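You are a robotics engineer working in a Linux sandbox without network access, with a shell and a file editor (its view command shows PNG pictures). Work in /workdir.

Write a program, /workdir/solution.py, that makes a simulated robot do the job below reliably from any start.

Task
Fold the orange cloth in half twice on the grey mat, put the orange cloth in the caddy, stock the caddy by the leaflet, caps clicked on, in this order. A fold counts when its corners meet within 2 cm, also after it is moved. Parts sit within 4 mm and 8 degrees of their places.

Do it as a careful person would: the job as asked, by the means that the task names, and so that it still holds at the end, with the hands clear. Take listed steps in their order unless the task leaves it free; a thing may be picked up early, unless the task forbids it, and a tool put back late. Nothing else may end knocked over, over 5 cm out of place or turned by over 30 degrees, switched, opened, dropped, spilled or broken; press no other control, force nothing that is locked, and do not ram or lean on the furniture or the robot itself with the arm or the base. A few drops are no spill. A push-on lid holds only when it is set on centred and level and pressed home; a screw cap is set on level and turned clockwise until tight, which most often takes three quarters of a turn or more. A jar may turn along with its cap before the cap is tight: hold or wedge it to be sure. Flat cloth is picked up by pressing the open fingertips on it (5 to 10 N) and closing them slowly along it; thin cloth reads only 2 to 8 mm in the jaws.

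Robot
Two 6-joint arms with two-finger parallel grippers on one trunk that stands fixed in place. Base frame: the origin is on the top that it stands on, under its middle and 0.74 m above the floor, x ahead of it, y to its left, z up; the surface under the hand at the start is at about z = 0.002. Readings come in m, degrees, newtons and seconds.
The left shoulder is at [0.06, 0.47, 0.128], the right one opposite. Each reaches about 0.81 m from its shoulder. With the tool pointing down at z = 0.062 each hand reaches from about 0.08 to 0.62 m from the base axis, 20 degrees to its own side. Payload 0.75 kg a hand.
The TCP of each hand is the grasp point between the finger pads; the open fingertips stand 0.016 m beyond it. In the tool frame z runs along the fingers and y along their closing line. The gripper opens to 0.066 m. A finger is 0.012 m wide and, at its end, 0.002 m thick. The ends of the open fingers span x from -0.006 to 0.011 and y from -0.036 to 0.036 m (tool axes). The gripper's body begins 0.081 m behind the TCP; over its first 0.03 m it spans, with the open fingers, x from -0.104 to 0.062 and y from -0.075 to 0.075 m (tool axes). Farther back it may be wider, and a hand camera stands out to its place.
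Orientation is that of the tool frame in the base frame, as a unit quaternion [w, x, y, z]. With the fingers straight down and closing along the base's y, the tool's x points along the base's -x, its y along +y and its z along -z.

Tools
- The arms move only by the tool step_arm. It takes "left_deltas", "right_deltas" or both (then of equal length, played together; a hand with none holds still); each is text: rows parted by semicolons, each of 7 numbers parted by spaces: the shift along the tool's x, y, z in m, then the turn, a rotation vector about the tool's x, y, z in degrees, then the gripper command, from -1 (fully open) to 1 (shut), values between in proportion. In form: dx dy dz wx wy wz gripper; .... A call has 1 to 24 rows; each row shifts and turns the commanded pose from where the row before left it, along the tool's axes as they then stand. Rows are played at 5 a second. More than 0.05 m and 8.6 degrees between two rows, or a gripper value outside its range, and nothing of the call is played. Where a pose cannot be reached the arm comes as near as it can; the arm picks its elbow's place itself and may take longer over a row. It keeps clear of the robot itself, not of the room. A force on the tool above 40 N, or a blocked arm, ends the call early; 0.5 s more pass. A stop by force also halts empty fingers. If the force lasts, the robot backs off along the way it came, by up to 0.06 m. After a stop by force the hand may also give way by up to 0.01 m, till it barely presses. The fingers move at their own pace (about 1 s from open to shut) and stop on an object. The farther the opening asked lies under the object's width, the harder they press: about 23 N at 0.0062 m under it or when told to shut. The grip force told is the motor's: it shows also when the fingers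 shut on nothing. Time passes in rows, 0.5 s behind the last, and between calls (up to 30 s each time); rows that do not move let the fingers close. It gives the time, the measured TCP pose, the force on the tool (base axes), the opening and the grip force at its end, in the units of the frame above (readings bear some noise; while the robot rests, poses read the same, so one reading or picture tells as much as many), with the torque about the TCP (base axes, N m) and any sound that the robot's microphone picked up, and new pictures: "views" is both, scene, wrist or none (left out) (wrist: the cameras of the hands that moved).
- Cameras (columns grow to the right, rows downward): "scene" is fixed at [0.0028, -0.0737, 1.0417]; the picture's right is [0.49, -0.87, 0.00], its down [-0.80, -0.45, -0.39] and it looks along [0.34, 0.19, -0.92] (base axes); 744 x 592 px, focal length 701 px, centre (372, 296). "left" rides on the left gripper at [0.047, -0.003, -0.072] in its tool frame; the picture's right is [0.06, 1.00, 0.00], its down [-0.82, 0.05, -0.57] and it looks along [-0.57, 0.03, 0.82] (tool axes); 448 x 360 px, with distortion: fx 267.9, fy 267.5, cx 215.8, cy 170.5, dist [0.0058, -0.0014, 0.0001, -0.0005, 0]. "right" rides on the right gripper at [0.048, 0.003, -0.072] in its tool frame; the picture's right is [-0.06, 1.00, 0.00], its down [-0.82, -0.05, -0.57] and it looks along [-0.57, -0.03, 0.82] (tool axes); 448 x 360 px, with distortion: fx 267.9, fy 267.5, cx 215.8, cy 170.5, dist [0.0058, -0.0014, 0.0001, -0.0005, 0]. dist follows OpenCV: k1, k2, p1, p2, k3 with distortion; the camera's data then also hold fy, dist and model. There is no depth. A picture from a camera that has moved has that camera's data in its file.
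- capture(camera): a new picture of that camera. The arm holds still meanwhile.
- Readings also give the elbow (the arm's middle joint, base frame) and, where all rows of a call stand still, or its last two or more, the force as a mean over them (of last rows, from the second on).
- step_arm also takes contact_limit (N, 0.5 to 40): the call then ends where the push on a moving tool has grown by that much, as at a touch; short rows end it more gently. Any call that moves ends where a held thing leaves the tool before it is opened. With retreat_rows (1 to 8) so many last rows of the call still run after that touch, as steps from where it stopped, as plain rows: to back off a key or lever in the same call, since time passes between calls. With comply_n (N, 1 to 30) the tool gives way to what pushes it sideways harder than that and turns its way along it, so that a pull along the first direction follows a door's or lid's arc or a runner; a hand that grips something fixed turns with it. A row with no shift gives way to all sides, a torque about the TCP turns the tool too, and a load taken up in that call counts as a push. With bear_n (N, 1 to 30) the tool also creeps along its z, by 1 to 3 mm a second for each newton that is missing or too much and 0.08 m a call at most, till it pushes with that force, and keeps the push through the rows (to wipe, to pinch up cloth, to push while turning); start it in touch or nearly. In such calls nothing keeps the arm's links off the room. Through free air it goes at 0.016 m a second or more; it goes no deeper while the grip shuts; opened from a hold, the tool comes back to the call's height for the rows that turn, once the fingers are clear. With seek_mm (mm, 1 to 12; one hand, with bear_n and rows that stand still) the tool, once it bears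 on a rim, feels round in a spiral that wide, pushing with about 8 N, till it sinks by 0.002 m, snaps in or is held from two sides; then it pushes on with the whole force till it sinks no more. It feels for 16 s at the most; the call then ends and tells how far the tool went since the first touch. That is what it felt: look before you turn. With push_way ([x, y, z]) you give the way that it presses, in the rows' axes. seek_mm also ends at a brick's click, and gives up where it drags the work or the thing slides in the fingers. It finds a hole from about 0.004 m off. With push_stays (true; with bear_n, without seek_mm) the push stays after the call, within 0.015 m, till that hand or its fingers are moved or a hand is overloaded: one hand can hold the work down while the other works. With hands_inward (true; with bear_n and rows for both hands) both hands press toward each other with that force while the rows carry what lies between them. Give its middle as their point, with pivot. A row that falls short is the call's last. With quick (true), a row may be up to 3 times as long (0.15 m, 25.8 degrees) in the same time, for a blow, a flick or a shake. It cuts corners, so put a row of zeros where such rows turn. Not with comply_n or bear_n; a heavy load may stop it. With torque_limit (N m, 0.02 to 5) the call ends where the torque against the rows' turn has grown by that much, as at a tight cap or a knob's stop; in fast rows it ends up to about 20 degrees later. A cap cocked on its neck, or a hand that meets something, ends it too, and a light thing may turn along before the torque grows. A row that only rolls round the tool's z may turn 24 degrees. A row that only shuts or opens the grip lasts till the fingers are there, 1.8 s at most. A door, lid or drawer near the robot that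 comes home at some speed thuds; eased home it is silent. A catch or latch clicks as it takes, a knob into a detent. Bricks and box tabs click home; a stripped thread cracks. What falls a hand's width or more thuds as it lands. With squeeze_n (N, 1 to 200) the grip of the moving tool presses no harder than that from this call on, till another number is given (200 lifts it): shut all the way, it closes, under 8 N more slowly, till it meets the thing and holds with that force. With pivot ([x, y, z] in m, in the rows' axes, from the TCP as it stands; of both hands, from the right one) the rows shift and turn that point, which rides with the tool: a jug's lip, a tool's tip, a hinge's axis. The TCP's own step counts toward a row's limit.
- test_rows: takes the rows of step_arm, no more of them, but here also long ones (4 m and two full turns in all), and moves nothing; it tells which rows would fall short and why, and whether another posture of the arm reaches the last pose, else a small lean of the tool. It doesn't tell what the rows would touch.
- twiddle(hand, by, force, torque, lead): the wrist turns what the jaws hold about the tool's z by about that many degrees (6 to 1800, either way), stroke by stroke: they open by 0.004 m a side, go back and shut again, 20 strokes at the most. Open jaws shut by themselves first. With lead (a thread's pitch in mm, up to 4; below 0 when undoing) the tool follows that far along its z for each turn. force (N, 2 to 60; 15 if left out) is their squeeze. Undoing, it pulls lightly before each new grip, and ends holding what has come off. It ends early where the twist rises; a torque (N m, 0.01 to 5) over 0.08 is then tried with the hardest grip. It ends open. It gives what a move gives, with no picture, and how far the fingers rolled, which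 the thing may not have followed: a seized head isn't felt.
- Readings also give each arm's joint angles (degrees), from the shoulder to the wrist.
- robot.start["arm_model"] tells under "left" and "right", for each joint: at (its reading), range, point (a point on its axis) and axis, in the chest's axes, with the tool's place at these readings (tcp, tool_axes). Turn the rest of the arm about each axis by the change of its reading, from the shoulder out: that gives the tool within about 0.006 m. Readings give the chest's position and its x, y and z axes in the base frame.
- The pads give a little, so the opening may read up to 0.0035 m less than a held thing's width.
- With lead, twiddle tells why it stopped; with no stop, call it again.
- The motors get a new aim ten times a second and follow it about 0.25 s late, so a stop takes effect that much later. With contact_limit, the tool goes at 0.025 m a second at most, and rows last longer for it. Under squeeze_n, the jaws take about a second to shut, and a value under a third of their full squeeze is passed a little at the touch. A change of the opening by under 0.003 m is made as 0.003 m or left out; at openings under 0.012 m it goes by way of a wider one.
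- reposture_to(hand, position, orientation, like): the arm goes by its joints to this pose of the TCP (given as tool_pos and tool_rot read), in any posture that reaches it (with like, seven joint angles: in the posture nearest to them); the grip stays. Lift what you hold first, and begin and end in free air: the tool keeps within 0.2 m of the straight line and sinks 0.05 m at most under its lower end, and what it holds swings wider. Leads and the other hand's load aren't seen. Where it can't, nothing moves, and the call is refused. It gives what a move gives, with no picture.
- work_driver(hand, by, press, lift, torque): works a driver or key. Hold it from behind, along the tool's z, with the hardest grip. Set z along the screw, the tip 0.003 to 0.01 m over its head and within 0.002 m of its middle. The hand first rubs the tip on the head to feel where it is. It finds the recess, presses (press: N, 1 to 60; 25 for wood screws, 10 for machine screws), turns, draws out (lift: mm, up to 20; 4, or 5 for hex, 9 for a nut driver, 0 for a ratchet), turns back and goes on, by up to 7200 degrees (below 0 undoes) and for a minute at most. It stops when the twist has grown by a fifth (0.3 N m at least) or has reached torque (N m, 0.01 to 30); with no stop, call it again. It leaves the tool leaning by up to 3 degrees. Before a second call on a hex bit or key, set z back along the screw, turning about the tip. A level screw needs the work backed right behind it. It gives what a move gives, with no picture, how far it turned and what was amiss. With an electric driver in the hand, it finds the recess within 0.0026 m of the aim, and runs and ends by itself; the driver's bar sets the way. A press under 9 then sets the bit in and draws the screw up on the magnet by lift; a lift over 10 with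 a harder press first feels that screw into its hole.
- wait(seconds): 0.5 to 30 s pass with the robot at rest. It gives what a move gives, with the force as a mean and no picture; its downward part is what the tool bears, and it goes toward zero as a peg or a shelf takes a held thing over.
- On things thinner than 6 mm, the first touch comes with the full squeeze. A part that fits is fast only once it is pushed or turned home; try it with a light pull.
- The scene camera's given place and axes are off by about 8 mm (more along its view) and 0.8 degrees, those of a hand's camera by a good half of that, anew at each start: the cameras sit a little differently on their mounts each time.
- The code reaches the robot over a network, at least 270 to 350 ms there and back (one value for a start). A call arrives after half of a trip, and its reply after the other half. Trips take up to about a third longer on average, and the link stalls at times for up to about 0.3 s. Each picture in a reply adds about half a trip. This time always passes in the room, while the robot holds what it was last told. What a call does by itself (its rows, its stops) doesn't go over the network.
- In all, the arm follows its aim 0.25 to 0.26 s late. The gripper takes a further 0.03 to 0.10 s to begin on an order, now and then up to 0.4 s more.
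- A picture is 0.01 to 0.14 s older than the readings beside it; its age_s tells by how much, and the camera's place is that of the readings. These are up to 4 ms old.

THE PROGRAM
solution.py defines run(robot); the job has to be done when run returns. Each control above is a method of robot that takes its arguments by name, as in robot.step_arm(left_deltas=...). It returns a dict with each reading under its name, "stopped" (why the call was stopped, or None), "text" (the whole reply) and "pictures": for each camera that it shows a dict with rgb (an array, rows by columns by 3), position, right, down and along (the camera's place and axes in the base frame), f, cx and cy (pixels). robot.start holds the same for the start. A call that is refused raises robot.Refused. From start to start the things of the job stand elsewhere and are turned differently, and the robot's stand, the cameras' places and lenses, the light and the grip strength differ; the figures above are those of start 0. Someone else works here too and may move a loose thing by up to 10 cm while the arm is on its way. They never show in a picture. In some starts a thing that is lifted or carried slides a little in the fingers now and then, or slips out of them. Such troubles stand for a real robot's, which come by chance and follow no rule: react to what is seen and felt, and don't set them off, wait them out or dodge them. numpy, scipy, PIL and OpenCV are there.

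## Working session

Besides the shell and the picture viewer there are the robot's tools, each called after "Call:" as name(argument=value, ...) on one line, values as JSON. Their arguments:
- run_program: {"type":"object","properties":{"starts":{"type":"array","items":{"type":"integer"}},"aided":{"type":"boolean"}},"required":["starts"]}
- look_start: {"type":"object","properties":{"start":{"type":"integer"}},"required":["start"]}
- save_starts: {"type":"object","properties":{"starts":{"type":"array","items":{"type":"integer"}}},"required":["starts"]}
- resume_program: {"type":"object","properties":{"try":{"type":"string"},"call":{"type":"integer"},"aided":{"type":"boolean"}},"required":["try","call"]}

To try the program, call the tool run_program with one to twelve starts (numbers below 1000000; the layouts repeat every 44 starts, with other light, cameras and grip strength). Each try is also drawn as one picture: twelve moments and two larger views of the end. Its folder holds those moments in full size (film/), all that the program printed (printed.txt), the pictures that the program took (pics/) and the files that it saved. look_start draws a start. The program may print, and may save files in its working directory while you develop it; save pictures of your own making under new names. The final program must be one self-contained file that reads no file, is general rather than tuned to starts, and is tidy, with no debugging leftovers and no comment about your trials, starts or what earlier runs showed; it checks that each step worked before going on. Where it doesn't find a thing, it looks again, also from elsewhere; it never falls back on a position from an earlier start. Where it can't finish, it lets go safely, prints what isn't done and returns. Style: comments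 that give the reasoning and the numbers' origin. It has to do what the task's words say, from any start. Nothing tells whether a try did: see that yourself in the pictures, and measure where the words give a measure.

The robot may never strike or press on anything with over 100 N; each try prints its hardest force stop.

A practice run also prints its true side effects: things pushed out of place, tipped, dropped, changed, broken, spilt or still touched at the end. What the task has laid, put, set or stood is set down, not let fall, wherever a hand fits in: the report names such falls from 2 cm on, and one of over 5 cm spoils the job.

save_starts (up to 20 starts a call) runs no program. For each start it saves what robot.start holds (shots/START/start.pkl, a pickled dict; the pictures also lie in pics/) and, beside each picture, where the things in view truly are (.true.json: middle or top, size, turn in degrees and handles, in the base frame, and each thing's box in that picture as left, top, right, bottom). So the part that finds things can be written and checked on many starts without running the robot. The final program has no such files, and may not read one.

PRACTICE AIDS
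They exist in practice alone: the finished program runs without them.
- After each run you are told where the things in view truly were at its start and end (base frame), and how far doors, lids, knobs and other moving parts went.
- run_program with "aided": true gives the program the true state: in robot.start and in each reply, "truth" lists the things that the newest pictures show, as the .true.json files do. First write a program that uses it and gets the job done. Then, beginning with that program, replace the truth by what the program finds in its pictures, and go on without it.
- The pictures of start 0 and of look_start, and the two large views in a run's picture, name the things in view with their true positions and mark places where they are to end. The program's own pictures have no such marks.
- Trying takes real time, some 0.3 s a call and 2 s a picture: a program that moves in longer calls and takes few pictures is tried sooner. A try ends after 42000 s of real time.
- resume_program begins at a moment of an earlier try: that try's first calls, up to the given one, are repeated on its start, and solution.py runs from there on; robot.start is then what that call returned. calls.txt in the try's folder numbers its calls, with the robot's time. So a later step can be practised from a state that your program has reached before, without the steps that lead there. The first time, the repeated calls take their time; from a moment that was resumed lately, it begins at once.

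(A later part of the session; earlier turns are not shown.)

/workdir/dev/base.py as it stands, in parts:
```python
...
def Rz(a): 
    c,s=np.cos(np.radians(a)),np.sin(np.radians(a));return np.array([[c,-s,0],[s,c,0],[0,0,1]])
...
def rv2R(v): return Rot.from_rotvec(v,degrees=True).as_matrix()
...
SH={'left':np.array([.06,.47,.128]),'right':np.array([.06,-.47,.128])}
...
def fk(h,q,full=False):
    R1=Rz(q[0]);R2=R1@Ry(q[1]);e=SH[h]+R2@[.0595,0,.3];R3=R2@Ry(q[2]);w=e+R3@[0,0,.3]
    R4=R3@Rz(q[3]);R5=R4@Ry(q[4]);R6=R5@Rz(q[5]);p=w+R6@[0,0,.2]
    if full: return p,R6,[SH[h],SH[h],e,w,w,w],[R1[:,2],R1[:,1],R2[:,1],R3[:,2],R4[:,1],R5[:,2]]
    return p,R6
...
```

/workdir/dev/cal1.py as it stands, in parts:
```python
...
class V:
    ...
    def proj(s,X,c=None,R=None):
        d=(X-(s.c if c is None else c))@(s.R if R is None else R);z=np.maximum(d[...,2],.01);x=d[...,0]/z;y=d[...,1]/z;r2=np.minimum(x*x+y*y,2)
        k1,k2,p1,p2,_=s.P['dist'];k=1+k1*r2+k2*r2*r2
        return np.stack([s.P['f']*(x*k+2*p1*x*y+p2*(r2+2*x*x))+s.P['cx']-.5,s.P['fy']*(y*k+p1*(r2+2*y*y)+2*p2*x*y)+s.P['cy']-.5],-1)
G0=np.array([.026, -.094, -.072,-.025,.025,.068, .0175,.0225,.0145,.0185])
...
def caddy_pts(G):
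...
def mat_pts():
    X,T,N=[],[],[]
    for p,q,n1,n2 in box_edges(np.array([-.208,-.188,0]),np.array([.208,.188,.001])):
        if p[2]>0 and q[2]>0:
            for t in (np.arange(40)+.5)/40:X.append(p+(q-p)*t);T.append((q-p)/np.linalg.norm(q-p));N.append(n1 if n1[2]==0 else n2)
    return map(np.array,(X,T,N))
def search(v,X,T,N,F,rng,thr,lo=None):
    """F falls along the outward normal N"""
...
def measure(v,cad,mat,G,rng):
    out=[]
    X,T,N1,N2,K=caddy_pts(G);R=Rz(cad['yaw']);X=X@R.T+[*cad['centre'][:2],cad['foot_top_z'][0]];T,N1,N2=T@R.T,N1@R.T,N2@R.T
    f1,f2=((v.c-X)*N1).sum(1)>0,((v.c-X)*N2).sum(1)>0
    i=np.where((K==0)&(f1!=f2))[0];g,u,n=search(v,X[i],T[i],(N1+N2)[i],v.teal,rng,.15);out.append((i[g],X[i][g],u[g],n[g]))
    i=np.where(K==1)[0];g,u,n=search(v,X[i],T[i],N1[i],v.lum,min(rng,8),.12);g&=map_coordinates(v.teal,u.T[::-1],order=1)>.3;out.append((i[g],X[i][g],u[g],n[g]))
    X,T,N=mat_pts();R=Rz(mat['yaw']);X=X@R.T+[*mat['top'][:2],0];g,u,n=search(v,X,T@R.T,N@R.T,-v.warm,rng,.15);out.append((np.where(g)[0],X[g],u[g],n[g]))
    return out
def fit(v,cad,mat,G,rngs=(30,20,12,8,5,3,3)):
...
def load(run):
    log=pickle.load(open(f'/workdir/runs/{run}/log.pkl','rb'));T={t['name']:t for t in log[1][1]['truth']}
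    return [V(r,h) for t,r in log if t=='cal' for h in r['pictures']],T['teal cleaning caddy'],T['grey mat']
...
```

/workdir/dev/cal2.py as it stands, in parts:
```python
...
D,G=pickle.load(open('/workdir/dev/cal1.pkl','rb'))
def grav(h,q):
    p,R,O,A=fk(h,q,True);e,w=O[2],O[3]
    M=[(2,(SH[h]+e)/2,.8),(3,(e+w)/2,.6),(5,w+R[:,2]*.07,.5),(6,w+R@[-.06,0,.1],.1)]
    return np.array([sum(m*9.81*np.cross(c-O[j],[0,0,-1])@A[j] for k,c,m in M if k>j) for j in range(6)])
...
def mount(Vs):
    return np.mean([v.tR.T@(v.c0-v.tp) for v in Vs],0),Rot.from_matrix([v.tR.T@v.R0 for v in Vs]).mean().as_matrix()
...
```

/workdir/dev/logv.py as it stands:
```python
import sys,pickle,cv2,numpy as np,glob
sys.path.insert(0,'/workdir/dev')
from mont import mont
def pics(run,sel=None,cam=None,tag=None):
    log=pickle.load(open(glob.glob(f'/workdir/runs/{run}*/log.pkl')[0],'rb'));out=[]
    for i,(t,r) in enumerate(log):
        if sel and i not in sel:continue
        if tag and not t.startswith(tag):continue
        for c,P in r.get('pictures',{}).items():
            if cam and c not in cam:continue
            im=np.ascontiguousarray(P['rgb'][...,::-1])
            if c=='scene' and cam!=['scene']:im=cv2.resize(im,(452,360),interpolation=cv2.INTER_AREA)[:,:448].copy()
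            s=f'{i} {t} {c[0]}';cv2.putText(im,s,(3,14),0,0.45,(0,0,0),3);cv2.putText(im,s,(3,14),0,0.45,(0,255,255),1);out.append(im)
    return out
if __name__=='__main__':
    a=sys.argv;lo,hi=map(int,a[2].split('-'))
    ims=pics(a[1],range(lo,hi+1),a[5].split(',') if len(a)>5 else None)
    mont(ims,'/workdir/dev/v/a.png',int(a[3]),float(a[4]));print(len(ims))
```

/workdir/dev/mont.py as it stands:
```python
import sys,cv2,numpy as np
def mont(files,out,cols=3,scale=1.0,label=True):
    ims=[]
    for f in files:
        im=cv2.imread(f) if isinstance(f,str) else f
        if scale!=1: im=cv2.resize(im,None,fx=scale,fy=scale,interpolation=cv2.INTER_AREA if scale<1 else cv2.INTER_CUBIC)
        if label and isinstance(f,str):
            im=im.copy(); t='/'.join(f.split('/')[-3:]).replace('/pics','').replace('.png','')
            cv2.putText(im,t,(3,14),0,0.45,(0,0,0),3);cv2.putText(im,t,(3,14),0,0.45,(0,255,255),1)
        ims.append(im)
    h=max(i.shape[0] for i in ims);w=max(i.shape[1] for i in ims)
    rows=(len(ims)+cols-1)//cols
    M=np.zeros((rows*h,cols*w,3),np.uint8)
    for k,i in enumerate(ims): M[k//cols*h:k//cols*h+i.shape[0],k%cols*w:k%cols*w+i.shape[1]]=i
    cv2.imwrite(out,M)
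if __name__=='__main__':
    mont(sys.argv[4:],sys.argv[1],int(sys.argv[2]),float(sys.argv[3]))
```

```bash
cd /workdir/dev; cat > cal3.py <<'E'
from cal2 import *
import cal1
# per-view free poses, shared geometry: is the picture model itself right?
def geo(G):
    X=next(iter(caddy_pts(G[:10]))).copy()
    K=np.array(list(caddy_pts(G[:10]))[4]);b=K==0
    X[b,0]*=1+G[10]/.1; X[b,1]+=np.where(X[b,1]>0.12,G[11],0)+np.where(X[b,1]<-.124,G[12],0)
    return X
Vs,cad,mat=D[0]
for Vs,cad,mat in D:
  for it in range(2):
    W=[v for v in Vs if v.ok and abs(v.x[:3]).max()<30 and v.sd[:3].max()<1.5]
    XM=next(iter(mat_pts()))
    if it==0:g0=np.r_[G*1e3,np.zeros(12)]
    def res(x):
        g=x[:22]*1e-3;X=geo(g)@Rz(cad['yaw']).T+[*cad['centre'][:2],0]
        Xm=(XM*[1+g[13]/.208,1+g[14]/.188,1])@Rz(mat['yaw']+x[15]).T+[mat['top'][0]+g[16],mat['top'][1]+g[17],0]
        o=[]
        for k,v in enumerate(W):
            y=x[22+6*k:28+6*k];P=np.r_[X[v.M[0][0]],X[v.M[1][0]],Xm[v.M[2][0]]];u=np.concatenate([m[2] for m in v.M]);n=np.concatenate([m[3] for m in v.M])
            c=np.array([215.3,170]);pp=(v.proj(P,v.c0+y[:3]*1e-3,rv2R(y[3:])@v.R0)-c)*(1+x[18]/100)+c+x[19:21]
            o.append(((pp-u)*n).sum(1))
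        return np.concatenate(o+[x[10:22]*.3,x[10:11]*30])
    from scipy.sparse import lil_matrix
    x0=np.r_[g0,np.concatenate([v.x for v in W])];N=len(res(x0));S=lil_matrix((N,len(x0)));S[:,:22]=1;a=0
    for k,v in enumerate(W):n=sum(len(m[0]) for m in v.M);S[a:a+n,22+6*k:28+6*k]=1;a+=n
    from scipy.optimize._numdiff import approx_derivative,group_columns
    gr=group_columns(S);x=x0
    for _ in range(12):
        r=res(x);J=approx_derivative(res,x,method='2-point',abs_step=1e-3,sparsity=(S.tocsr(),gr)).toarray();w=1/(1+(r/.5)**2)
        x=x-np.linalg.solve(J.T@(J*w[:,None])+1e-6*np.eye(len(x)),J.T@(w*r))
    np.set_printoptions(precision=2);print(np.median(abs(res(x)))*1.48,x[:22]);g0=x[:22]
    for k,v in enumerate(W):
        v.x=x[22+6*k:28+6*k];v.c=v.c0+v.x[:3]*1e-3;v.R=rv2R(v.x[3:])@v.R0;v.M=measure(v,cad,mat,g0[:10]*1e-3,3)
E
time python3 cal3.py
```

```text
0.2630984552962355 [ 24.01 -93.83 -70.18 -19.32  28.71  70.74  16.48  21.55  12.94  17.54   0.    -0.13   0.43   1.53   1.65  -0.14  -0.04  -0.83  -1.2    0.23  -1.78   0.  ]
0.27029528511707596 [ 23.94 -93.83 -70.08 -19.22  28.79  70.78  16.47  21.52  12.92  17.5    0.    -0.21   0.41   1.46   1.58  -0.13  -0.17  -0.68  -1.41   0.22  -2.06   0.  ]
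0.28439585900192677 [ 24.14 -94.02 -70.47 -19.48  28.54  70.54  16.28  21.41  12.8   17.44   0.     0.05   0.25   1.91   1.72  -0.19  -0.36  -0.81  -0.67  -0.12   0.07   0.  ]
0.28050139499093973 [ 24.11 -94.03 -70.29 -19.26  28.75  70.64  16.28  21.4   12.79  17.42   0.     0.11   0.22   1.96   1.8   -0.19  -0.33  -0.73  -0.71  -0.05   0.07   0.  ]
0.25491310347180773 [ 23.86 -94.17 -70.19 -19.25  28.75  70.74  16.58  21.61  13.02  17.56   0.    -0.58   0.08   1.28   1.39  -0.09  -0.42  -0.24  -1.26  -0.24  -2.15   0.  ]
0.26498264293795204 [ 23.7  -93.81 -70.12 -19.17  28.83  70.79  16.54  21.57  12.98  17.51   0.    -0.16   0.46   1.34   1.43  -0.11  -0.1   -0.23  -1.3   -0.1   -1.86   0.  ]
real	0m19.812s
user	0m27.599s
sys	0m0.439s
```

```bash
cd /workdir/dev; sed -i 's/^G0=.*/G0=np.array([24,-94,-70.25,-19.25,28.75,70.75,16.5,21.5,13,17.5])*1e-3/; s/\[-.208,-.188,0\]),np.array(\[.208,.188,.001\]/[-.21,-.19,0]),np.array([.21,.19,.002]/' cal1.py; cat > cal4.py <<'E'
from cal1 import *
from cal2 import grav,mount
import cal1,__main__
__main__.V=V
D,G=pickle.load(open('/workdir/dev/cal1.pkl','rb'));G=G0
def campose(v,x,mode):
    q=v.q+x[:6]
    if 'g' in mode:q=q+v.tau*x[12:18]
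    if 's' in mode:q=q+np.tanh(v.tau/.05)*x[18:24]
    if 'c' in mode:q=q+x[24:30]*np.radians(v.q-v.qm)
    if 'f' in mode:q=q+v.tf*x[24:30]
    if 'd' in mode:q=q+v.dir*x[24:30]
    p,R=fk(v.h,q)
    if 'b' in mode:B=rv2R([*x[30:32],0]);p=SH[v.h]+B@(p-SH[v.h])+x[32:35]*1e-3;R=B@R
    return p+R@(v.mc+x[6:9]*1e-3),R@rv2R(x[9:12])@v.mR
SD=np.r_[[3]*6,[4]*3,[.4]*3,[1]*3,[5]*3,[1]*6,[2]*6,[1,1,3,3,3],1,2,2]
def gn(res,x,SD,it=8,c=.6):
    for _ in range(it):
        r=res(x);J=np.array([(res(x+np.eye(len(x))[i]*SD[i]*1e-3)-r)*1e3 for i in range(len(x))]).T;w=1/(1+(r/(c*(4 if _<3 else 1)))**2)
        x=x-SD*np.linalg.solve(J.T@(J*w[:,None])+np.eye(len(x)),J.T@(w*r)+x/SD)
    return x
def fitarm(Vs,mode):
    mc,mR=mount(Vs);qm=np.mean([v.q for v in Vs],0)
    for v in Vs:v.mc,v.mR,v.qm=mc,mR,qm;v.tau=grav(v.h,v.q);v.all=[np.concatenate([m[k] for m in v.M])[::2] for k in(1,2,3)]
    c=np.array([215.3,170])
    def pr(v,x,P):
        u=v.proj(v.all[0],*P)
        return (((u-c)*(1+x[35]/100)+c+x[36:38] if 'k' in mode else u)-v.all[1])
    def res(x):return np.concatenate([(pr(v,x,campose(v,x,mode))*v.all[2]).sum(1) for v in Vs])
    x=gn(res,np.zeros(38),SD);E=[]
    for v in Vs:
        p,R=campose(v,x,mode);y=gn(lambda y:(pr(v,x,(p+y[:3]*1e-3,rv2R(y[3:])@R))*v.all[2]).sum(1),np.zeros(6),np.r_[[5]*3,[1]*3],5);E.append(y)
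    return x,np.median(abs(res(x)))*1.48,np.array(E)
if __name__=='__main__':
  np.set_printoptions(precision=2)
  for Vs,cad,mat in D:
    for a,v in zip(Vs,Vs[1:]):v.dir=np.sign(v.q-a.q)*(a.h==v.h)
    Vs[0].dir=np.zeros(6)
    for h in('left','right'):
        W=[v for v in Vs if v.ok and v.h==h and abs(v.x[:3]).max()<30 and v.sd[:3].max()<3]
        for v in W:fit(v,cad,mat,G,(4,3))
        for mode in('','k','kg','kgs','kgd','kgb'):
            x,r,E=fitarm(W,mode);print(h,mode,'px %.2f'%r,'err',np.median(abs(E),0)*1.48,'off',x[:6],'mnt',x[6:12],'K',x[35:],'g',x[12:18] if 'g' in mode else '',x[18:24] if 's' in mode else x[24:30] if 'd' in mode else x[30:35] if 'b' in mode else '')
E
time OMP_NUM_THREADS=1 python3 cal4.py
```

```text
left  px 1.14 err [1.63 1.72 1.91 0.24 0.36 0.38] off [ 0.81  1.42 -1.71  0.37  3.5   1.67] mnt [-5.56 -4.46  5.58 -0.1   0.3   0.07] K [0. 0. 0.] g  
left k px 1.08 err [1.24 2.27 2.18 0.27 0.29 0.38] off [ 0.78  1.61 -1.89  0.38  3.63  1.7 ] mnt [-7.52 -4.41  6.27 -0.08  0.    0.07] K [-0.98 -0.3   2.57] g  
left kg px 0.71 err [0.75 1.59 1.21 0.18 0.2  0.24] off [ 0.68  1.64 -3.02  0.52  3.39  1.62] mnt [-6.11 -3.56  9.39 -0.06  0.49  0.06] K [-1.    0.36 -1.73] g [ 0.   -0.09  0.51 -0.79  1.22 -4.53] 
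left kgs px 0.69 err [0.76 1.47 1.15 0.18 0.22 0.26] off [ 0.67  1.42 -2.92  0.52  3.38  1.61] mnt [-6.34 -3.38  9.82 -0.06  0.52  0.06] K [-1.07  0.54 -1.85] g [ 0.   -0.09  0.6  -1.01  1.07 -0.03] [ 0.    0.16 -0.32  0.05  0.02 -0.28]
left kgd px 0.68 err [0.82 1.54 1.3  0.19 0.18 0.27] off [ 0.68  1.58 -3.71  0.52  3.29  1.63] mnt [-5.34 -3.35  8.8  -0.03  0.43  0.06] K [-0.78  0.46 -1.77] g [ 0.   -0.08  0.8  -0.64  1.19 -6.78] [-0.06  0.03  0.04  0.02  0.05 -0.03]
left kgb px 0.40 err [0.52 0.7  0.76 0.12 0.14 0.13] off [0.1  0.51 0.02 0.33 3.28 1.21] mnt [-5.38 -4.39  6.06  0.08  0.37  0.06] K [-0.97 -0.09 -0.37] g [ 0.   -0.02 -0.22 -0.66  0.18 -0.4 ] [ 0.07 -0.2   8.01 -0.12 -3.47]
right  px 0.57 err [1.06 0.74 0.51 0.12 0.17 0.1 ] off [ 0.13  0.36 -0.57 -0.88  0.84  0.85] mnt [1.21 0.03 1.06 0.12 0.28 0.02] K [0. 0. 0.] g  
right k px 0.56 err [1.23 0.78 0.65 0.11 0.18 0.1 ] off [ 0.14  0.32 -0.53 -0.89  0.81  0.82] mnt [0.99 0.23 1.21 0.1  0.32 0.01] K [-0.04  0.46 -0.18] g  
right kg px 0.44 err [0.64 1.05 0.69 0.11 0.1  0.11] off [ 0.11  0.53 -3.28 -0.86  0.98  0.78] mnt [ 1.13 -0.65  2.45  0.03  0.41  0.02] K [-0.21  0.19 -1.1 ] g [ 0.   -0.02  0.95 -0.08 -0.84  1.94] 
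right kgs px 0.42 err [0.68 0.92 0.74 0.12 0.09 0.12] off [ 0.1   0.49 -2.54 -0.86  0.9   0.78] mnt [ 1.65 -0.57  1.47  0.06  0.38  0.02] K [-0.02 -0.03 -1.14] g [ 0.   -0.02  0.81 -0.97  0.71 -0.1 ] [ 0.    0.05 -0.28  0.08 -0.12 -0.05]
right kgd px 0.42 err [0.84 1.05 0.77 0.11 0.09 0.13] off [ 0.08  0.57 -3.14 -0.85  0.97  0.74] mnt [ 1.31 -0.58  2.43  0.02  0.43  0.02] K [-0.21  0.21 -1.35] g [ 0.   -0.02  0.9  -0.08 -0.59  2.51] [ 0.01 -0.05 -0.05  0.    0.01  0.04]
right kgb px 0.37 err [0.88 0.65 0.65 0.05 0.15 0.11] off [ 0.06  0.33 -2.25 -0.81  0.87  0.71] mnt [ 0.27 -1.18  1.36 -0.07  0.51  0.02] K [-0.18  0.49 -0.66] g [ 0.   -0.01  0.66 -0.41 -0.76  3.38] [-0.12 -0.31 -0.46  1.08 -1.17]
left  px 1.36 err [2.12 1.76 2.42 0.22 0.57 0.47] off [-2.34 -0.76  0.44  3.59 -1.93 -1.09] mnt [ 0.5   0.43  7.1  -0.21  0.48 -0.02] K [0. 0. 0.] g  
left k px 1.35 err [2.26 1.85 2.49 0.22 0.54 0.49] off [-2.36 -0.73  0.4   3.61 -1.9  -1.05] mnt [-0.25  0.18  8.33 -0.14  0.67 -0.02] K [-0.42 -0.65 -1.02] g  
left kg px 1.03 err [1.61 2.32 1.67 0.4  0.44 0.29] off [-2.41 -1.53  3.39  3.68 -1.47 -1.21] mnt [-2.11 -0.11 11.44  0.07  0.4  -0.02] K [-0.78 -0.94  1.16] g [ 0.    0.12 -1.18  2.9  -0.18  4.63] 
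left kgs px 0.99 err [1.45 2.23 1.44 0.41 0.44 0.26] off [-2.41 -0.55  2.73  3.68 -1.33 -1.26] mnt [-2.34  0.04 12.64  0.04  0.43 -0.02] K [-0.92 -0.56  0.84] g [ 0.    0.14 -1.09  3.17 -1.21  0.53] [ 0.   -1.04  0.3   0.01  0.17  0.22]
left kgd px 0.91 err [2.08 1.31 1.69 0.28 0.41 0.18] off [-2.48 -1.39  3.3   3.75 -1.67 -1.45] mnt [-2.55 -0.27  9.73 -0.12  0.39 -0.02] K [-0.93 -0.04  1.58] g [ 0.    0.11 -1.07  1.99 -1.25  6.37] [ 0.11 -0.09 -0.06  0.   -0.07  0.13]
left kgb px 0.55 err [1.06 1.05 1.09 0.22 0.18 0.12] off [-1.29 -0.33 -1.05  3.8  -1.57 -0.36] mnt [-1.76  2.11  4.44 -0.06  0.23 -0.02] K [-0.72  0.16  1.1 ] g [ 0.    0.04 -0.01 -1.01 -0.98 -0.25] [  0.47   0.43 -11.32  -1.79  -4.66]
right  px 0.62 err [1.38 1.67 0.75 0.26 0.13 0.14] off [-1.08  0.03 -0.36  1.58  1.69 -0.08] mnt [ 3.18  1.78 -4.07  0.25  0.22 -0.01] K [0. 0. 0.] g  
right k px 0.57 err [1.38 1.45 0.77 0.18 0.18 0.09] off [-1.08  0.14 -0.55  1.59  1.83 -0.26] mnt [ 3.57  2.35 -4.32  0.1   0.08 -0.02] K [0.18 1.77 0.6 ] g  
right kg px 0.44 err [0.94 1.24 0.59 0.2  0.13 0.08] off [-1.01  0.27 -0.4   1.55  1.5  -0.18] mnt [ 2.39  1.43 -5.49  0.06  0.13 -0.01] K [-0.22  1.37  1.4 ] g [ 0.   -0.03  0.06 -1.12 -0.5   1.41] 
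right kgs px 0.44 err [1.01 1.1  0.58 0.21 0.15 0.08] off [-1.02  0.24 -0.75  1.56  1.54 -0.21] mnt [ 2.54  1.41 -5.28  0.06  0.12 -0.01] K [-0.21  1.44  1.36] g [ 0.   -0.03  0.2  -0.68 -1.08  0.13] [ 0.    0.03 -0.08 -0.05  0.03  0.2 ]
right kgd px 0.42 err [0.75 1.23 0.68 0.2  0.13 0.1 ] off [-0.98  0.24 -0.84  1.55  1.51 -0.13] mnt [ 1.71  0.85 -4.96  0.08  0.17 -0.01] K [-0.47  0.85  1.36] g [ 0.   -0.03  0.22 -1.09 -0.43  1.42] [-0.03 -0.01  0.   -0.01  0.01 -0.1 ]
right kgb px 0.36 err [0.58 0.58 0.61 0.13 0.09 0.07] off [-0.66 -0.01 -1.01  1.56  1.69  0.19] mnt [ 3.23  1.82 -2.88  0.07  0.13 -0.01] K [-0.6   0.82  0.36] g [ 0.   -0.02  0.28 -0.54 -0.38  1.48] [-0.06  0.22  3.56 -1.34  0.73]
left  px 0.85 err [1.26 1.11 1.53 0.16 0.16 0.2 ] off [ 0.26 -0.98  0.88 -1.82 -1.68  0.18] mnt [-2.12  2.69  7.15 -0.05 -0.66 -0.02] K [0. 0. 0.] g  
left k px 0.78 err [0.88 1.24 1.76 0.21 0.2  0.21] off [ 0.24 -0.95  0.86 -1.79 -1.65  0.21] mnt [-4.5   2.69 10.58  0.05 -0.15 -0.02] K [-1.33 -0.47 -2.45] g  
left kg px 0.61 err [0.8  1.04 1.19 0.2  0.16 0.16] off [ 0.31 -0.92  2.13 -1.86 -1.63  0.19] mnt [-5.5   2.24  9.12 -0.01 -0.22 -0.01] K [-1.63 -0.37 -1.27] g [ 0.    0.04 -0.49  0.55 -0.62  2.1 ] 
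left kgs px 0.59 err [1.16 1.21 1.   0.21 0.18 0.16] off [ 0.32 -0.68  1.84 -1.88 -1.63  0.21] mnt [-5.04  2.18  8.36 -0.   -0.24 -0.01] K [-1.58 -0.52 -1.38] g [ 0.    0.04 -0.47  1.38 -0.89  0.3 ] [ 0.   -0.08  0.2  -0.13  0.02 -0.1 ]
left kgd px 0.55 err [0.88 0.91 1.29 0.18 0.14 0.15] off [ 0.28 -0.95  2.78 -1.83 -1.56  0.18] mnt [-6.08  1.94  9.93 -0.04 -0.2  -0.01] K [-1.79 -0.52 -1.29] g [ 0.    0.04 -0.74  0.4  -0.26  2.76] [ 0.06 -0.04 -0.02 -0.02 -0.01  0.04]
left kgb px 0.43 err [0.79 0.53 0.84 0.11 0.16 0.13] off [ 0.68 -0.21 -0.68 -1.75 -1.34  0.44] mnt [-5.54  2.43  7.59 -0.2  -0.31 -0.01] K [-1.2  -0.01 -0.98] g [ 0.   -0.01  0.16 -0.29 -0.43 -3.17] [-0.01  0.36 -5.7   1.01 -1.13]
right  px 0.45 err [0.75 1.04 0.92 0.21 0.12 0.11] off [ 0.82  0.75 -0.97 -2.7   1.12 -2.16] mnt [ 5.88  1.98 -3.16  0.08 -0.21 -0.05] K [0. 0. 0.] g  
right k px 0.50 err [0.59 0.88 1.07 0.21 0.13 0.12] off [ 0.83  0.73 -0.96 -2.7   1.13 -2.16] mnt [ 6.03  2.24 -3.8   0.07 -0.29 -0.05] K [0.19 0.3  0.59] g  
right kg px 0.48 err [0.49 1.2  1.02 0.23 0.12 0.13] off [ 0.86  0.75 -1.48 -2.71  1.28 -2.14] mnt [ 5.86  2.1  -2.07  0.04 -0.24 -0.05] K [ 0.09  0.44 -0.07] g [ 0.   -0.02  0.15  0.34  0.49 -2.5 ] 
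right kgs px 0.44 err [0.33 1.35 1.03 0.24 0.13 0.14] off [ 0.9   0.64 -1.28 -2.72  1.36 -2.11] mnt [ 5.37  1.89 -1.13  0.   -0.21 -0.05] K [-0.06  0.51 -0.1 ] g [ 0.   -0.02  0.1  -0.13 -0.77 -0.13] [ 0.    0.07 -0.14  0.05  0.13 -0.08]
right kgd px 0.43 err [0.45 1.3  1.03 0.24 0.11 0.12] off [ 0.83  0.73 -0.88 -2.69  1.27 -2.19] mnt [ 5.86  2.09 -1.6   0.03 -0.19 -0.05] K [ 0.01  0.49 -0.42] g [ 0.   -0.02 -0.08  0.2   1.01 -0.13] [ 0.01 -0.08 -0.06 -0.01  0.02 -0.  ]
right kgb px 0.40 err [0.6  1.3  1.09 0.17 0.13 0.14] off [ 0.97 -0.12 -0.49 -2.66  1.14 -2.07] mnt [ 5.93  1.28 -2.12 -0.12 -0.17 -0.04] K [-0.19  0.49 -0.39] g [ 0.    0.04  0.01  0.61  0.46 -1.04] [-0.24 -0.03  2.46  1.61 -0.64]
real	0m26.958s
user	0m26.437s
sys	0m0.514s
```

```bash
cd /workdir; python3 - <<'E'
import sys;sys.path.insert(0,'dev')
from logv import *
ims=pics('004_start0',[1,12],['left'])+pics('003_start0',[4,5],['left'])
ims=[(255*(i/255.)**.55).astype(np.uint8) for i in ims]
mont(ims,'dev/v/a.png',2,2.0)
E
```

```text
(no output)
```

View /workdir/dev/v/a.png

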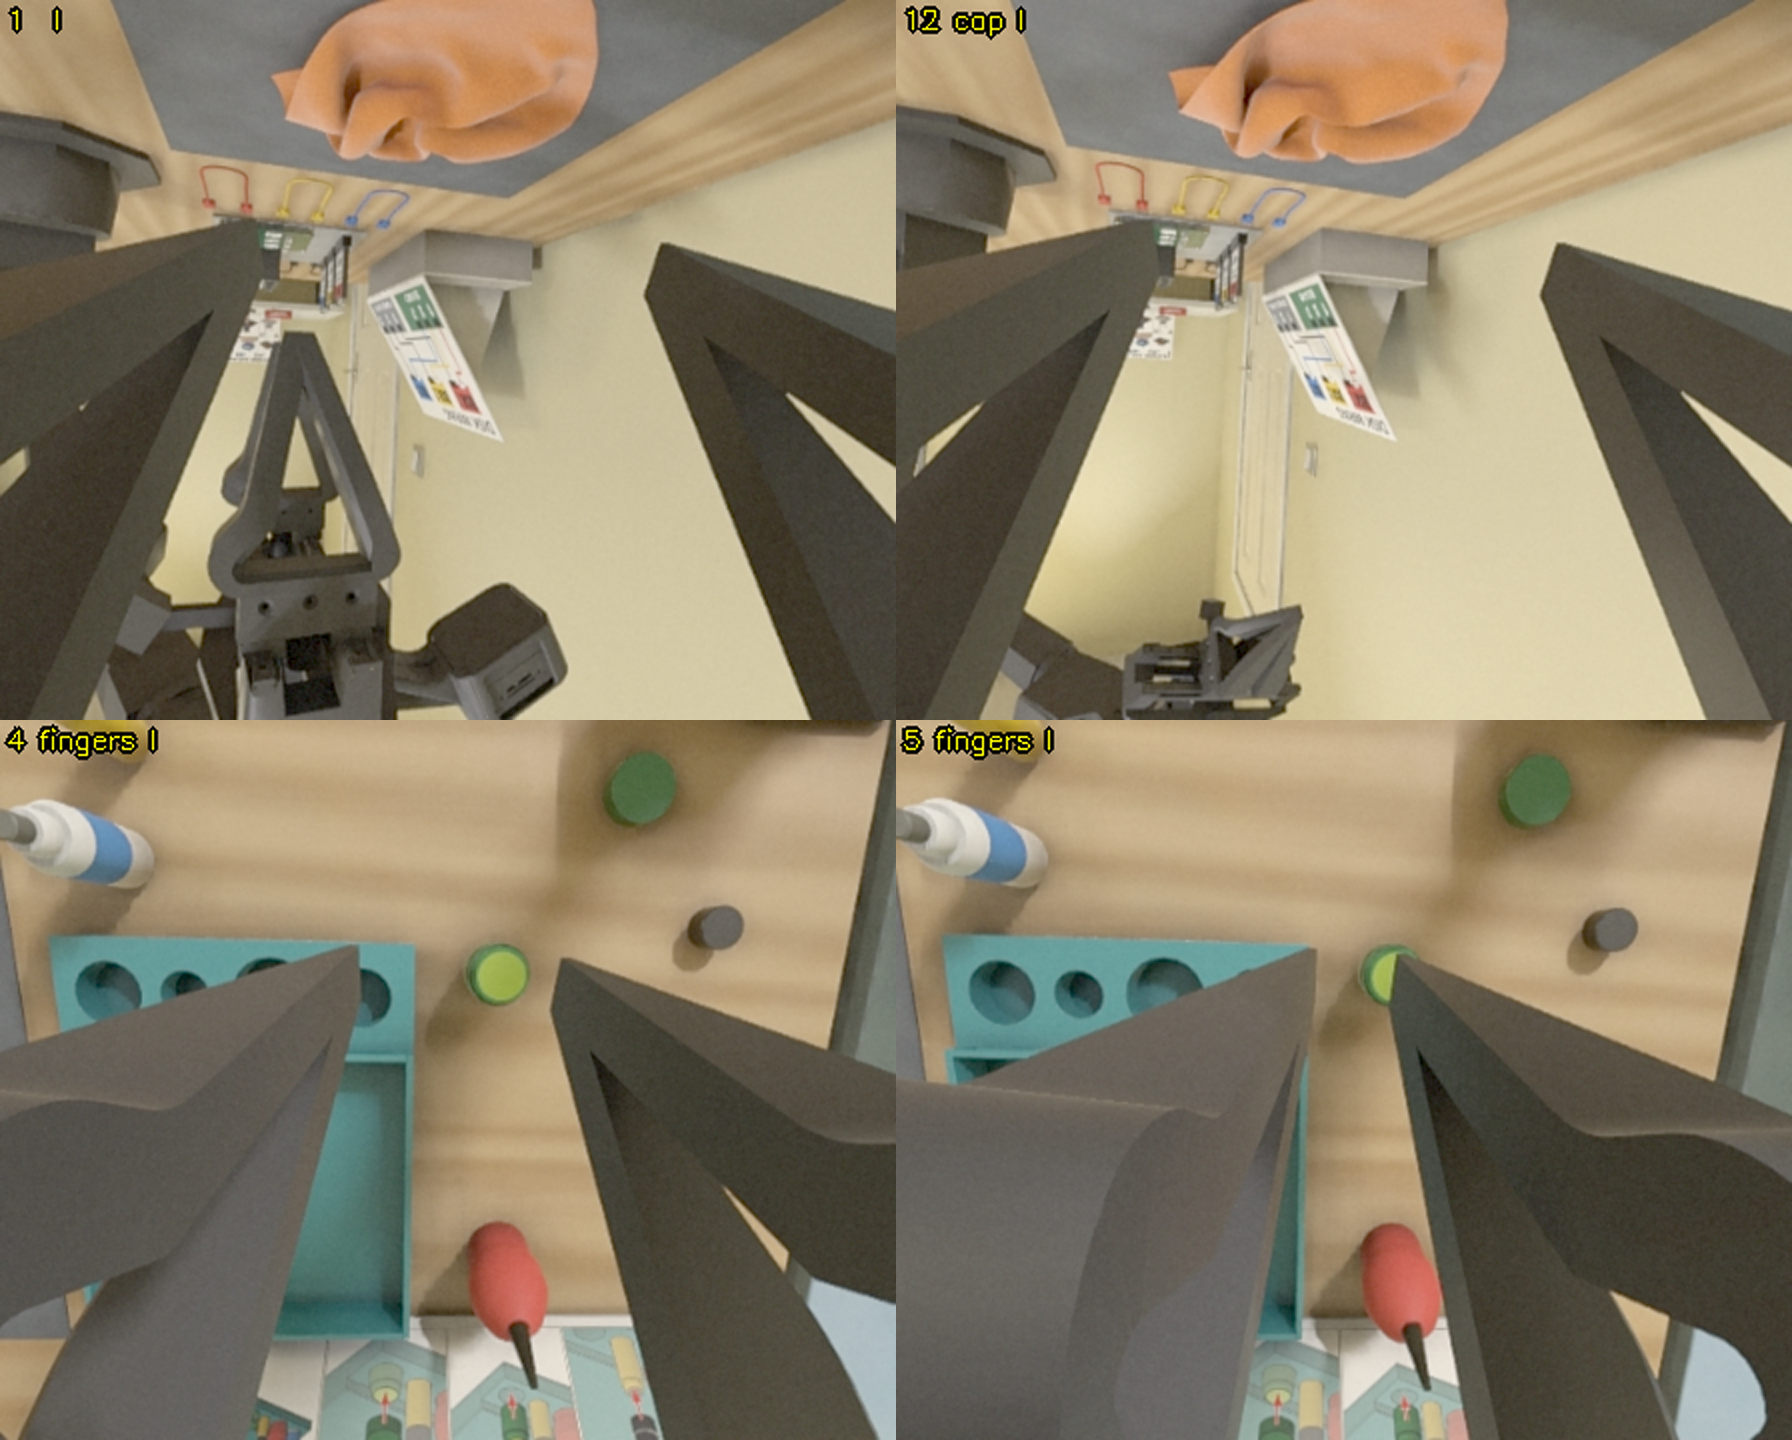

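```bash
cd /workdir/dev; cat > fing.py <<'E'
from cal1 import *
from cal4 import gn
from mont import mont
def pts(g,o):
    xa,ya,xb,yb,sx,sy,tx,ty=g;X,T,N=[],[],[]
    for s in(-1,1):
        A=np.array([xa,s*(o/2+ya),.016]);B=np.array([xb,s*(o/2+yb),.016])
        for p,d,ts,n in((A,np.array([sx,s*sy,-1]),np.linspace(.002,.03,14),[1,0,0]),(B,np.array([tx,s*ty,-1]),np.linspace(.003,.055,20),[0,-s,0]),(A,B-A,np.linspace(.2,.8,6),[0,-s,0])):
            for t in ts:X.append(p+d*t);T.append(d/np.linalg.norm(d));N.append(n)
    return map(np.array,(X,T,N))
S=[]
for s in range(20):
    d=pickle.load(open(f'../shots/{s}/start.pkl','rb'))
    for h in('left','right'):
        R=[d]
        if s in(0,2,3,5):R+=[r for t,r in pickle.load(open(f'../runs/003_start{s}/log.pkl','rb')) if t=='fingers']
        Vs=[]
        for r in R:
            v=V(r,h);v.o=r[h+'_opening'];v.free[:]=True
            if v.o>.01:Vs.append(v)
        c=np.mean([v.tR.T@(v.c0-v.tp) for v in Vs],0);Rm=Rot.from_matrix([v.tR.T@v.R0 for v in Vs]).mean().as_matrix()
        S.append(dict(s=s,h=h,V=Vs,c=c,R=Rm,x=np.zeros(6)))
g=np.array([.008,.002,-.003,0,.3,.3,-.3,0]);SDg=np.r_[[.003]*4,[.1]*4];g0=g.copy();SDm=np.r_[[2.8]*3,[.25]*3]
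def rs(d,x,g):
    return np.concatenate([((v.proj(next(iter(pts(g,v.o)))[v.i],d['c']+x[:3]*1e-3,rv2R(x[3:])@d['R'])-v.u)*v.n).sum(1) for v in d['V']])
for rng in(25,20,12,8,4,3,3):
    H=np.diag(1/SDg**2);b=(g-g0)/SDg**2;keep=[];E=[]
    for d in S:
        for v in d['V']:
            v.c=d['c']+d['x'][:3]*1e-3;v.R=rv2R(d['x'][3:])@d['R']
            ok_,u,n=search(v,*pts(g,v.o),-v.lum,rng,.25);v.i=np.where(ok_)[0];v.u=u[ok_];v.n=n[ok_]
        z=np.r_[d['x'],g];f=lambda z:rs(d,z[:6],z[6:]);r=f(z);J=np.array([(f(z+np.eye(14)[i]*1e-5)-r)*1e5 for i in range(14)]).T
        w=1/(1+(r/max(.5,rng/5))**2);A=J.T@(J*w[:,None]);A[:6,:6]+=np.diag(1/SDm**2);a=J.T@(w*r);a[:6]+=d['x']/SDm**2
        Ai=np.linalg.inv(A[:6,:6]);H+=A[6:,6:]-A[6:,:6]@Ai@A[:6,6:];b+=a[6:]-A[6:,:6]@Ai@a[:6];keep.append((Ai,A[:6,6:],a[:6]));E.append(np.median(abs(r)))
    dg=-np.linalg.solve(H,b);g=g+dg
    for d,(Ai,B,a) in zip(S,keep):d['x']=d['x']-Ai@(a+B@dg)
    print(rng,g,np.median(E),np.max(E))
X=np.array([d['x'] for d in S]);print(X.mean(0),X.std(0));
for d in S:
    if d['s'] in(0,3,5):print(d['s'],d['h'],np.round(d['x'],2))
E
time python3 fing.py
```

```text
25 [ 0.0076  0.0004 -0.0021 -0.0001  0.24    0.4276 -0.3253  0.0466] 7.593356682371461 19.560061649166222
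20 [ 0.0073  0.     -0.0028  0.0001  0.1851  0.5424 -0.323   0.0689] 2.0288234036095227 10.84772876336017
12 [ 0.0073  0.     -0.003   0.0001  0.1807  0.5238 -0.3444  0.0878] 0.6046918234576588 2.96287416973807
8 [ 0.0073  0.0001 -0.0029  0.      0.1798  0.5152 -0.3621  0.0994] 0.27710104715049744 1.594557119825149
4 [ 0.0074  0.0001 -0.0028  0.      0.1789  0.5142 -0.3638  0.1011] 0.1593778504914407 0.970144640189444
3 [ 0.0074  0.0001 -0.0028  0.      0.1795  0.5117 -0.3635  0.1011] 0.1700946836624242 0.627257123201613
3 [ 0.0074  0.0001 -0.0028  0.      0.18    0.5107 -0.363   0.1011] 0.15683627862772276 2.1165877309980616
[ 0.0082  0.1697 -0.6175  0.0488 -0.0026 -0.061 ] [3.8777 2.6867 4.8544 0.1959 0.1487 0.244 ]
0 left [-5.1  -4.83  5.55 -0.03  0.25 -0.14]
0 right [-1.27 -1.07  1.43  0.05  0.24  0.17]
3 left [-2.13  1.89  6.25 -0.41  0.28  0.35]
3 right [ 3.01  2.37 -3.47  0.2   0.01  0.49]
5 left [-6.06  2.68  5.63 -0.26 -0.23  0.09]
5 right [ 3.81  0.86 -2.84  0.11 -0.06 -0.24]
real	0m5.569s
user	0m4.710s
sys	0m0.960s
```

```bash
cd /workdir/dev; cat > col.py <<'E'
import json,pickle,numpy as np,cv2
np.set_printoptions(precision=2,suppress=True,linewidth=200)
S=400
def xy(a,b):return np.clip(((a+2.2)/4.4*S).astype(int),0,S-1),np.clip(((1.6-b)/4.4*S).astype(int),0,S-1)
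out=[]
for cams in(['left'],['right'],['scene']):
  H=np.zeros((2,S,S,3));N=np.zeros((2,S,S))
  for s in range(20):
    d=pickle.load(open(f'../shots/{s}/start.pkl','rb'))
    for c in cams:
        f=cv2.GaussianBlur(d['pictures'][c]['rgb'].astype(np.float32),(0,0),1)+4;L=np.log(f);a=L[...,0]-L[...,1];b=L[...,2]-L[...,1]
        m=(a>.1)&(a<.6)&(b<-.25)&(b>-.9)&(f[...,1]>60)
        h,ea,eb=np.histogram2d(a[m],b[m],[np.arange(.1,.6,.01),np.arange(-.9,-.25,.01)]);h=cv2.GaussianBlur(h,(0,0),3);i,j=np.unravel_index(h.argmax(),h.shape);w=np.array([ea[i],eb[j]])
        wm=np.hypot(a-w[0],b-w[1])<.08
        fg=f[250:300,:40].reshape(-1,3).mean(0)
        if c=='left':print(s,c,'wood',w,np.median(f[wm],0),'finger',fg)
        ok=f.mean(2)>25
        for k,(aa,bb) in enumerate(((a,b),(a-w[0]+.28,b-w[1]-.52))):
            x,y=xy(aa[ok],bb[ok]);np.add.at(H[k],(y,x),f[ok]/f[ok].max(1,keepdims=True));np.add.at(N[k],(y,x),1)
  im=H/np.maximum(N,1)[...,None]*np.clip(np.log1p(N)/6,0,1)[...,None]*255
  for k in range(2):
    for t in np.arange(-2,2.1,.5):
        x,y=xy(np.array(t),np.array(t));im[k][:,x]=np.maximum(im[k][:,x],50 if t else 110);im[k][y]=np.maximum(im[k][y],50 if t else 110)
  out.append(np.vstack(im))
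cv2.imwrite('v/a.png',cv2.resize(np.hstack(out)[...,::-1].astype(np.uint8),None,fx=1.5,fy=1.5))
E
python3 col.py
```

```text
0 left wood [ 0.24 -0.46] [151.93 117.95  74.66] finger [25.94 22.71 17.25]
1 left wood [ 0.4  -0.59] [184.49 120.99  66.64] finger [80.55 61.47 42.8 ]
2 left wood [ 0.21 -0.41] [182.61 147.35  96.65] finger [35.15 31.76 24.24]
3 left wood [ 0.19 -0.44] [168.15 137.12  87.86] finger [32.15 29.52 22.06]
4 left wood [ 0.22 -0.4 ] [139.66 109.48  73.06] finger [29.82 26.82 21.29]
5 left wood [ 0.27 -0.44] [169.52 127.34  81.04] finger [33.45 29.53 22.52]
6 left wood [ 0.15 -0.32] [161.9  137.08  98.09] finger [31.68 30.08 25.76]
7 left wood [ 0.24 -0.5 ] [158.38 122.67  74.28] finger [33.94 30.6  22.6 ]
8 left wood [ 0.22 -0.44] [146.71 115.4   74.01] finger [28.36 25.92 19.94]
9 left wood [ 0.22 -0.45] [169.01 133.36  84.52] finger [41.16 38.94 33.67]
10 left wood [ 0.22 -0.44] [137.86 108.94  70.05] finger [46.37 43.2  35.31]
11 left wood [ 0.27 -0.5 ] [178.04 133.11  80.36] finger [33.98 29.52 22.15]
12 left wood [ 0.32 -0.54] [149.44 106.81  62.51] finger [31.47 25.29 16.78]
13 left wood [ 0.21 -0.45] [215.76 171.73 108.53] finger [40.28 36.2  26.21]
14 left wood [ 0.24 -0.5 ] [153.64 118.69  71.42] finger [36.76 34.01 28.15]
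15 left wood [ 0.17 -0.4 ] [146.84 121.76  81.39] finger [26.23 24.34 18.83]
16 left wood [ 0.26 -0.47] [158.68 120.24  75.02] finger [38.42 35.06 28.48]
17 left wood [ 0.2  -0.41] [163.22 132.14  87.19] finger [32.33 30.01 23.77]
18 left wood [ 0.25 -0.5 ] [176.11 134.94  80.73] finger [33.21 28.88 20.88]
19 left wood [ 0.24 -0.45] [197.46 151.91  96.15] finger [47.06 42.69 36.07]
```

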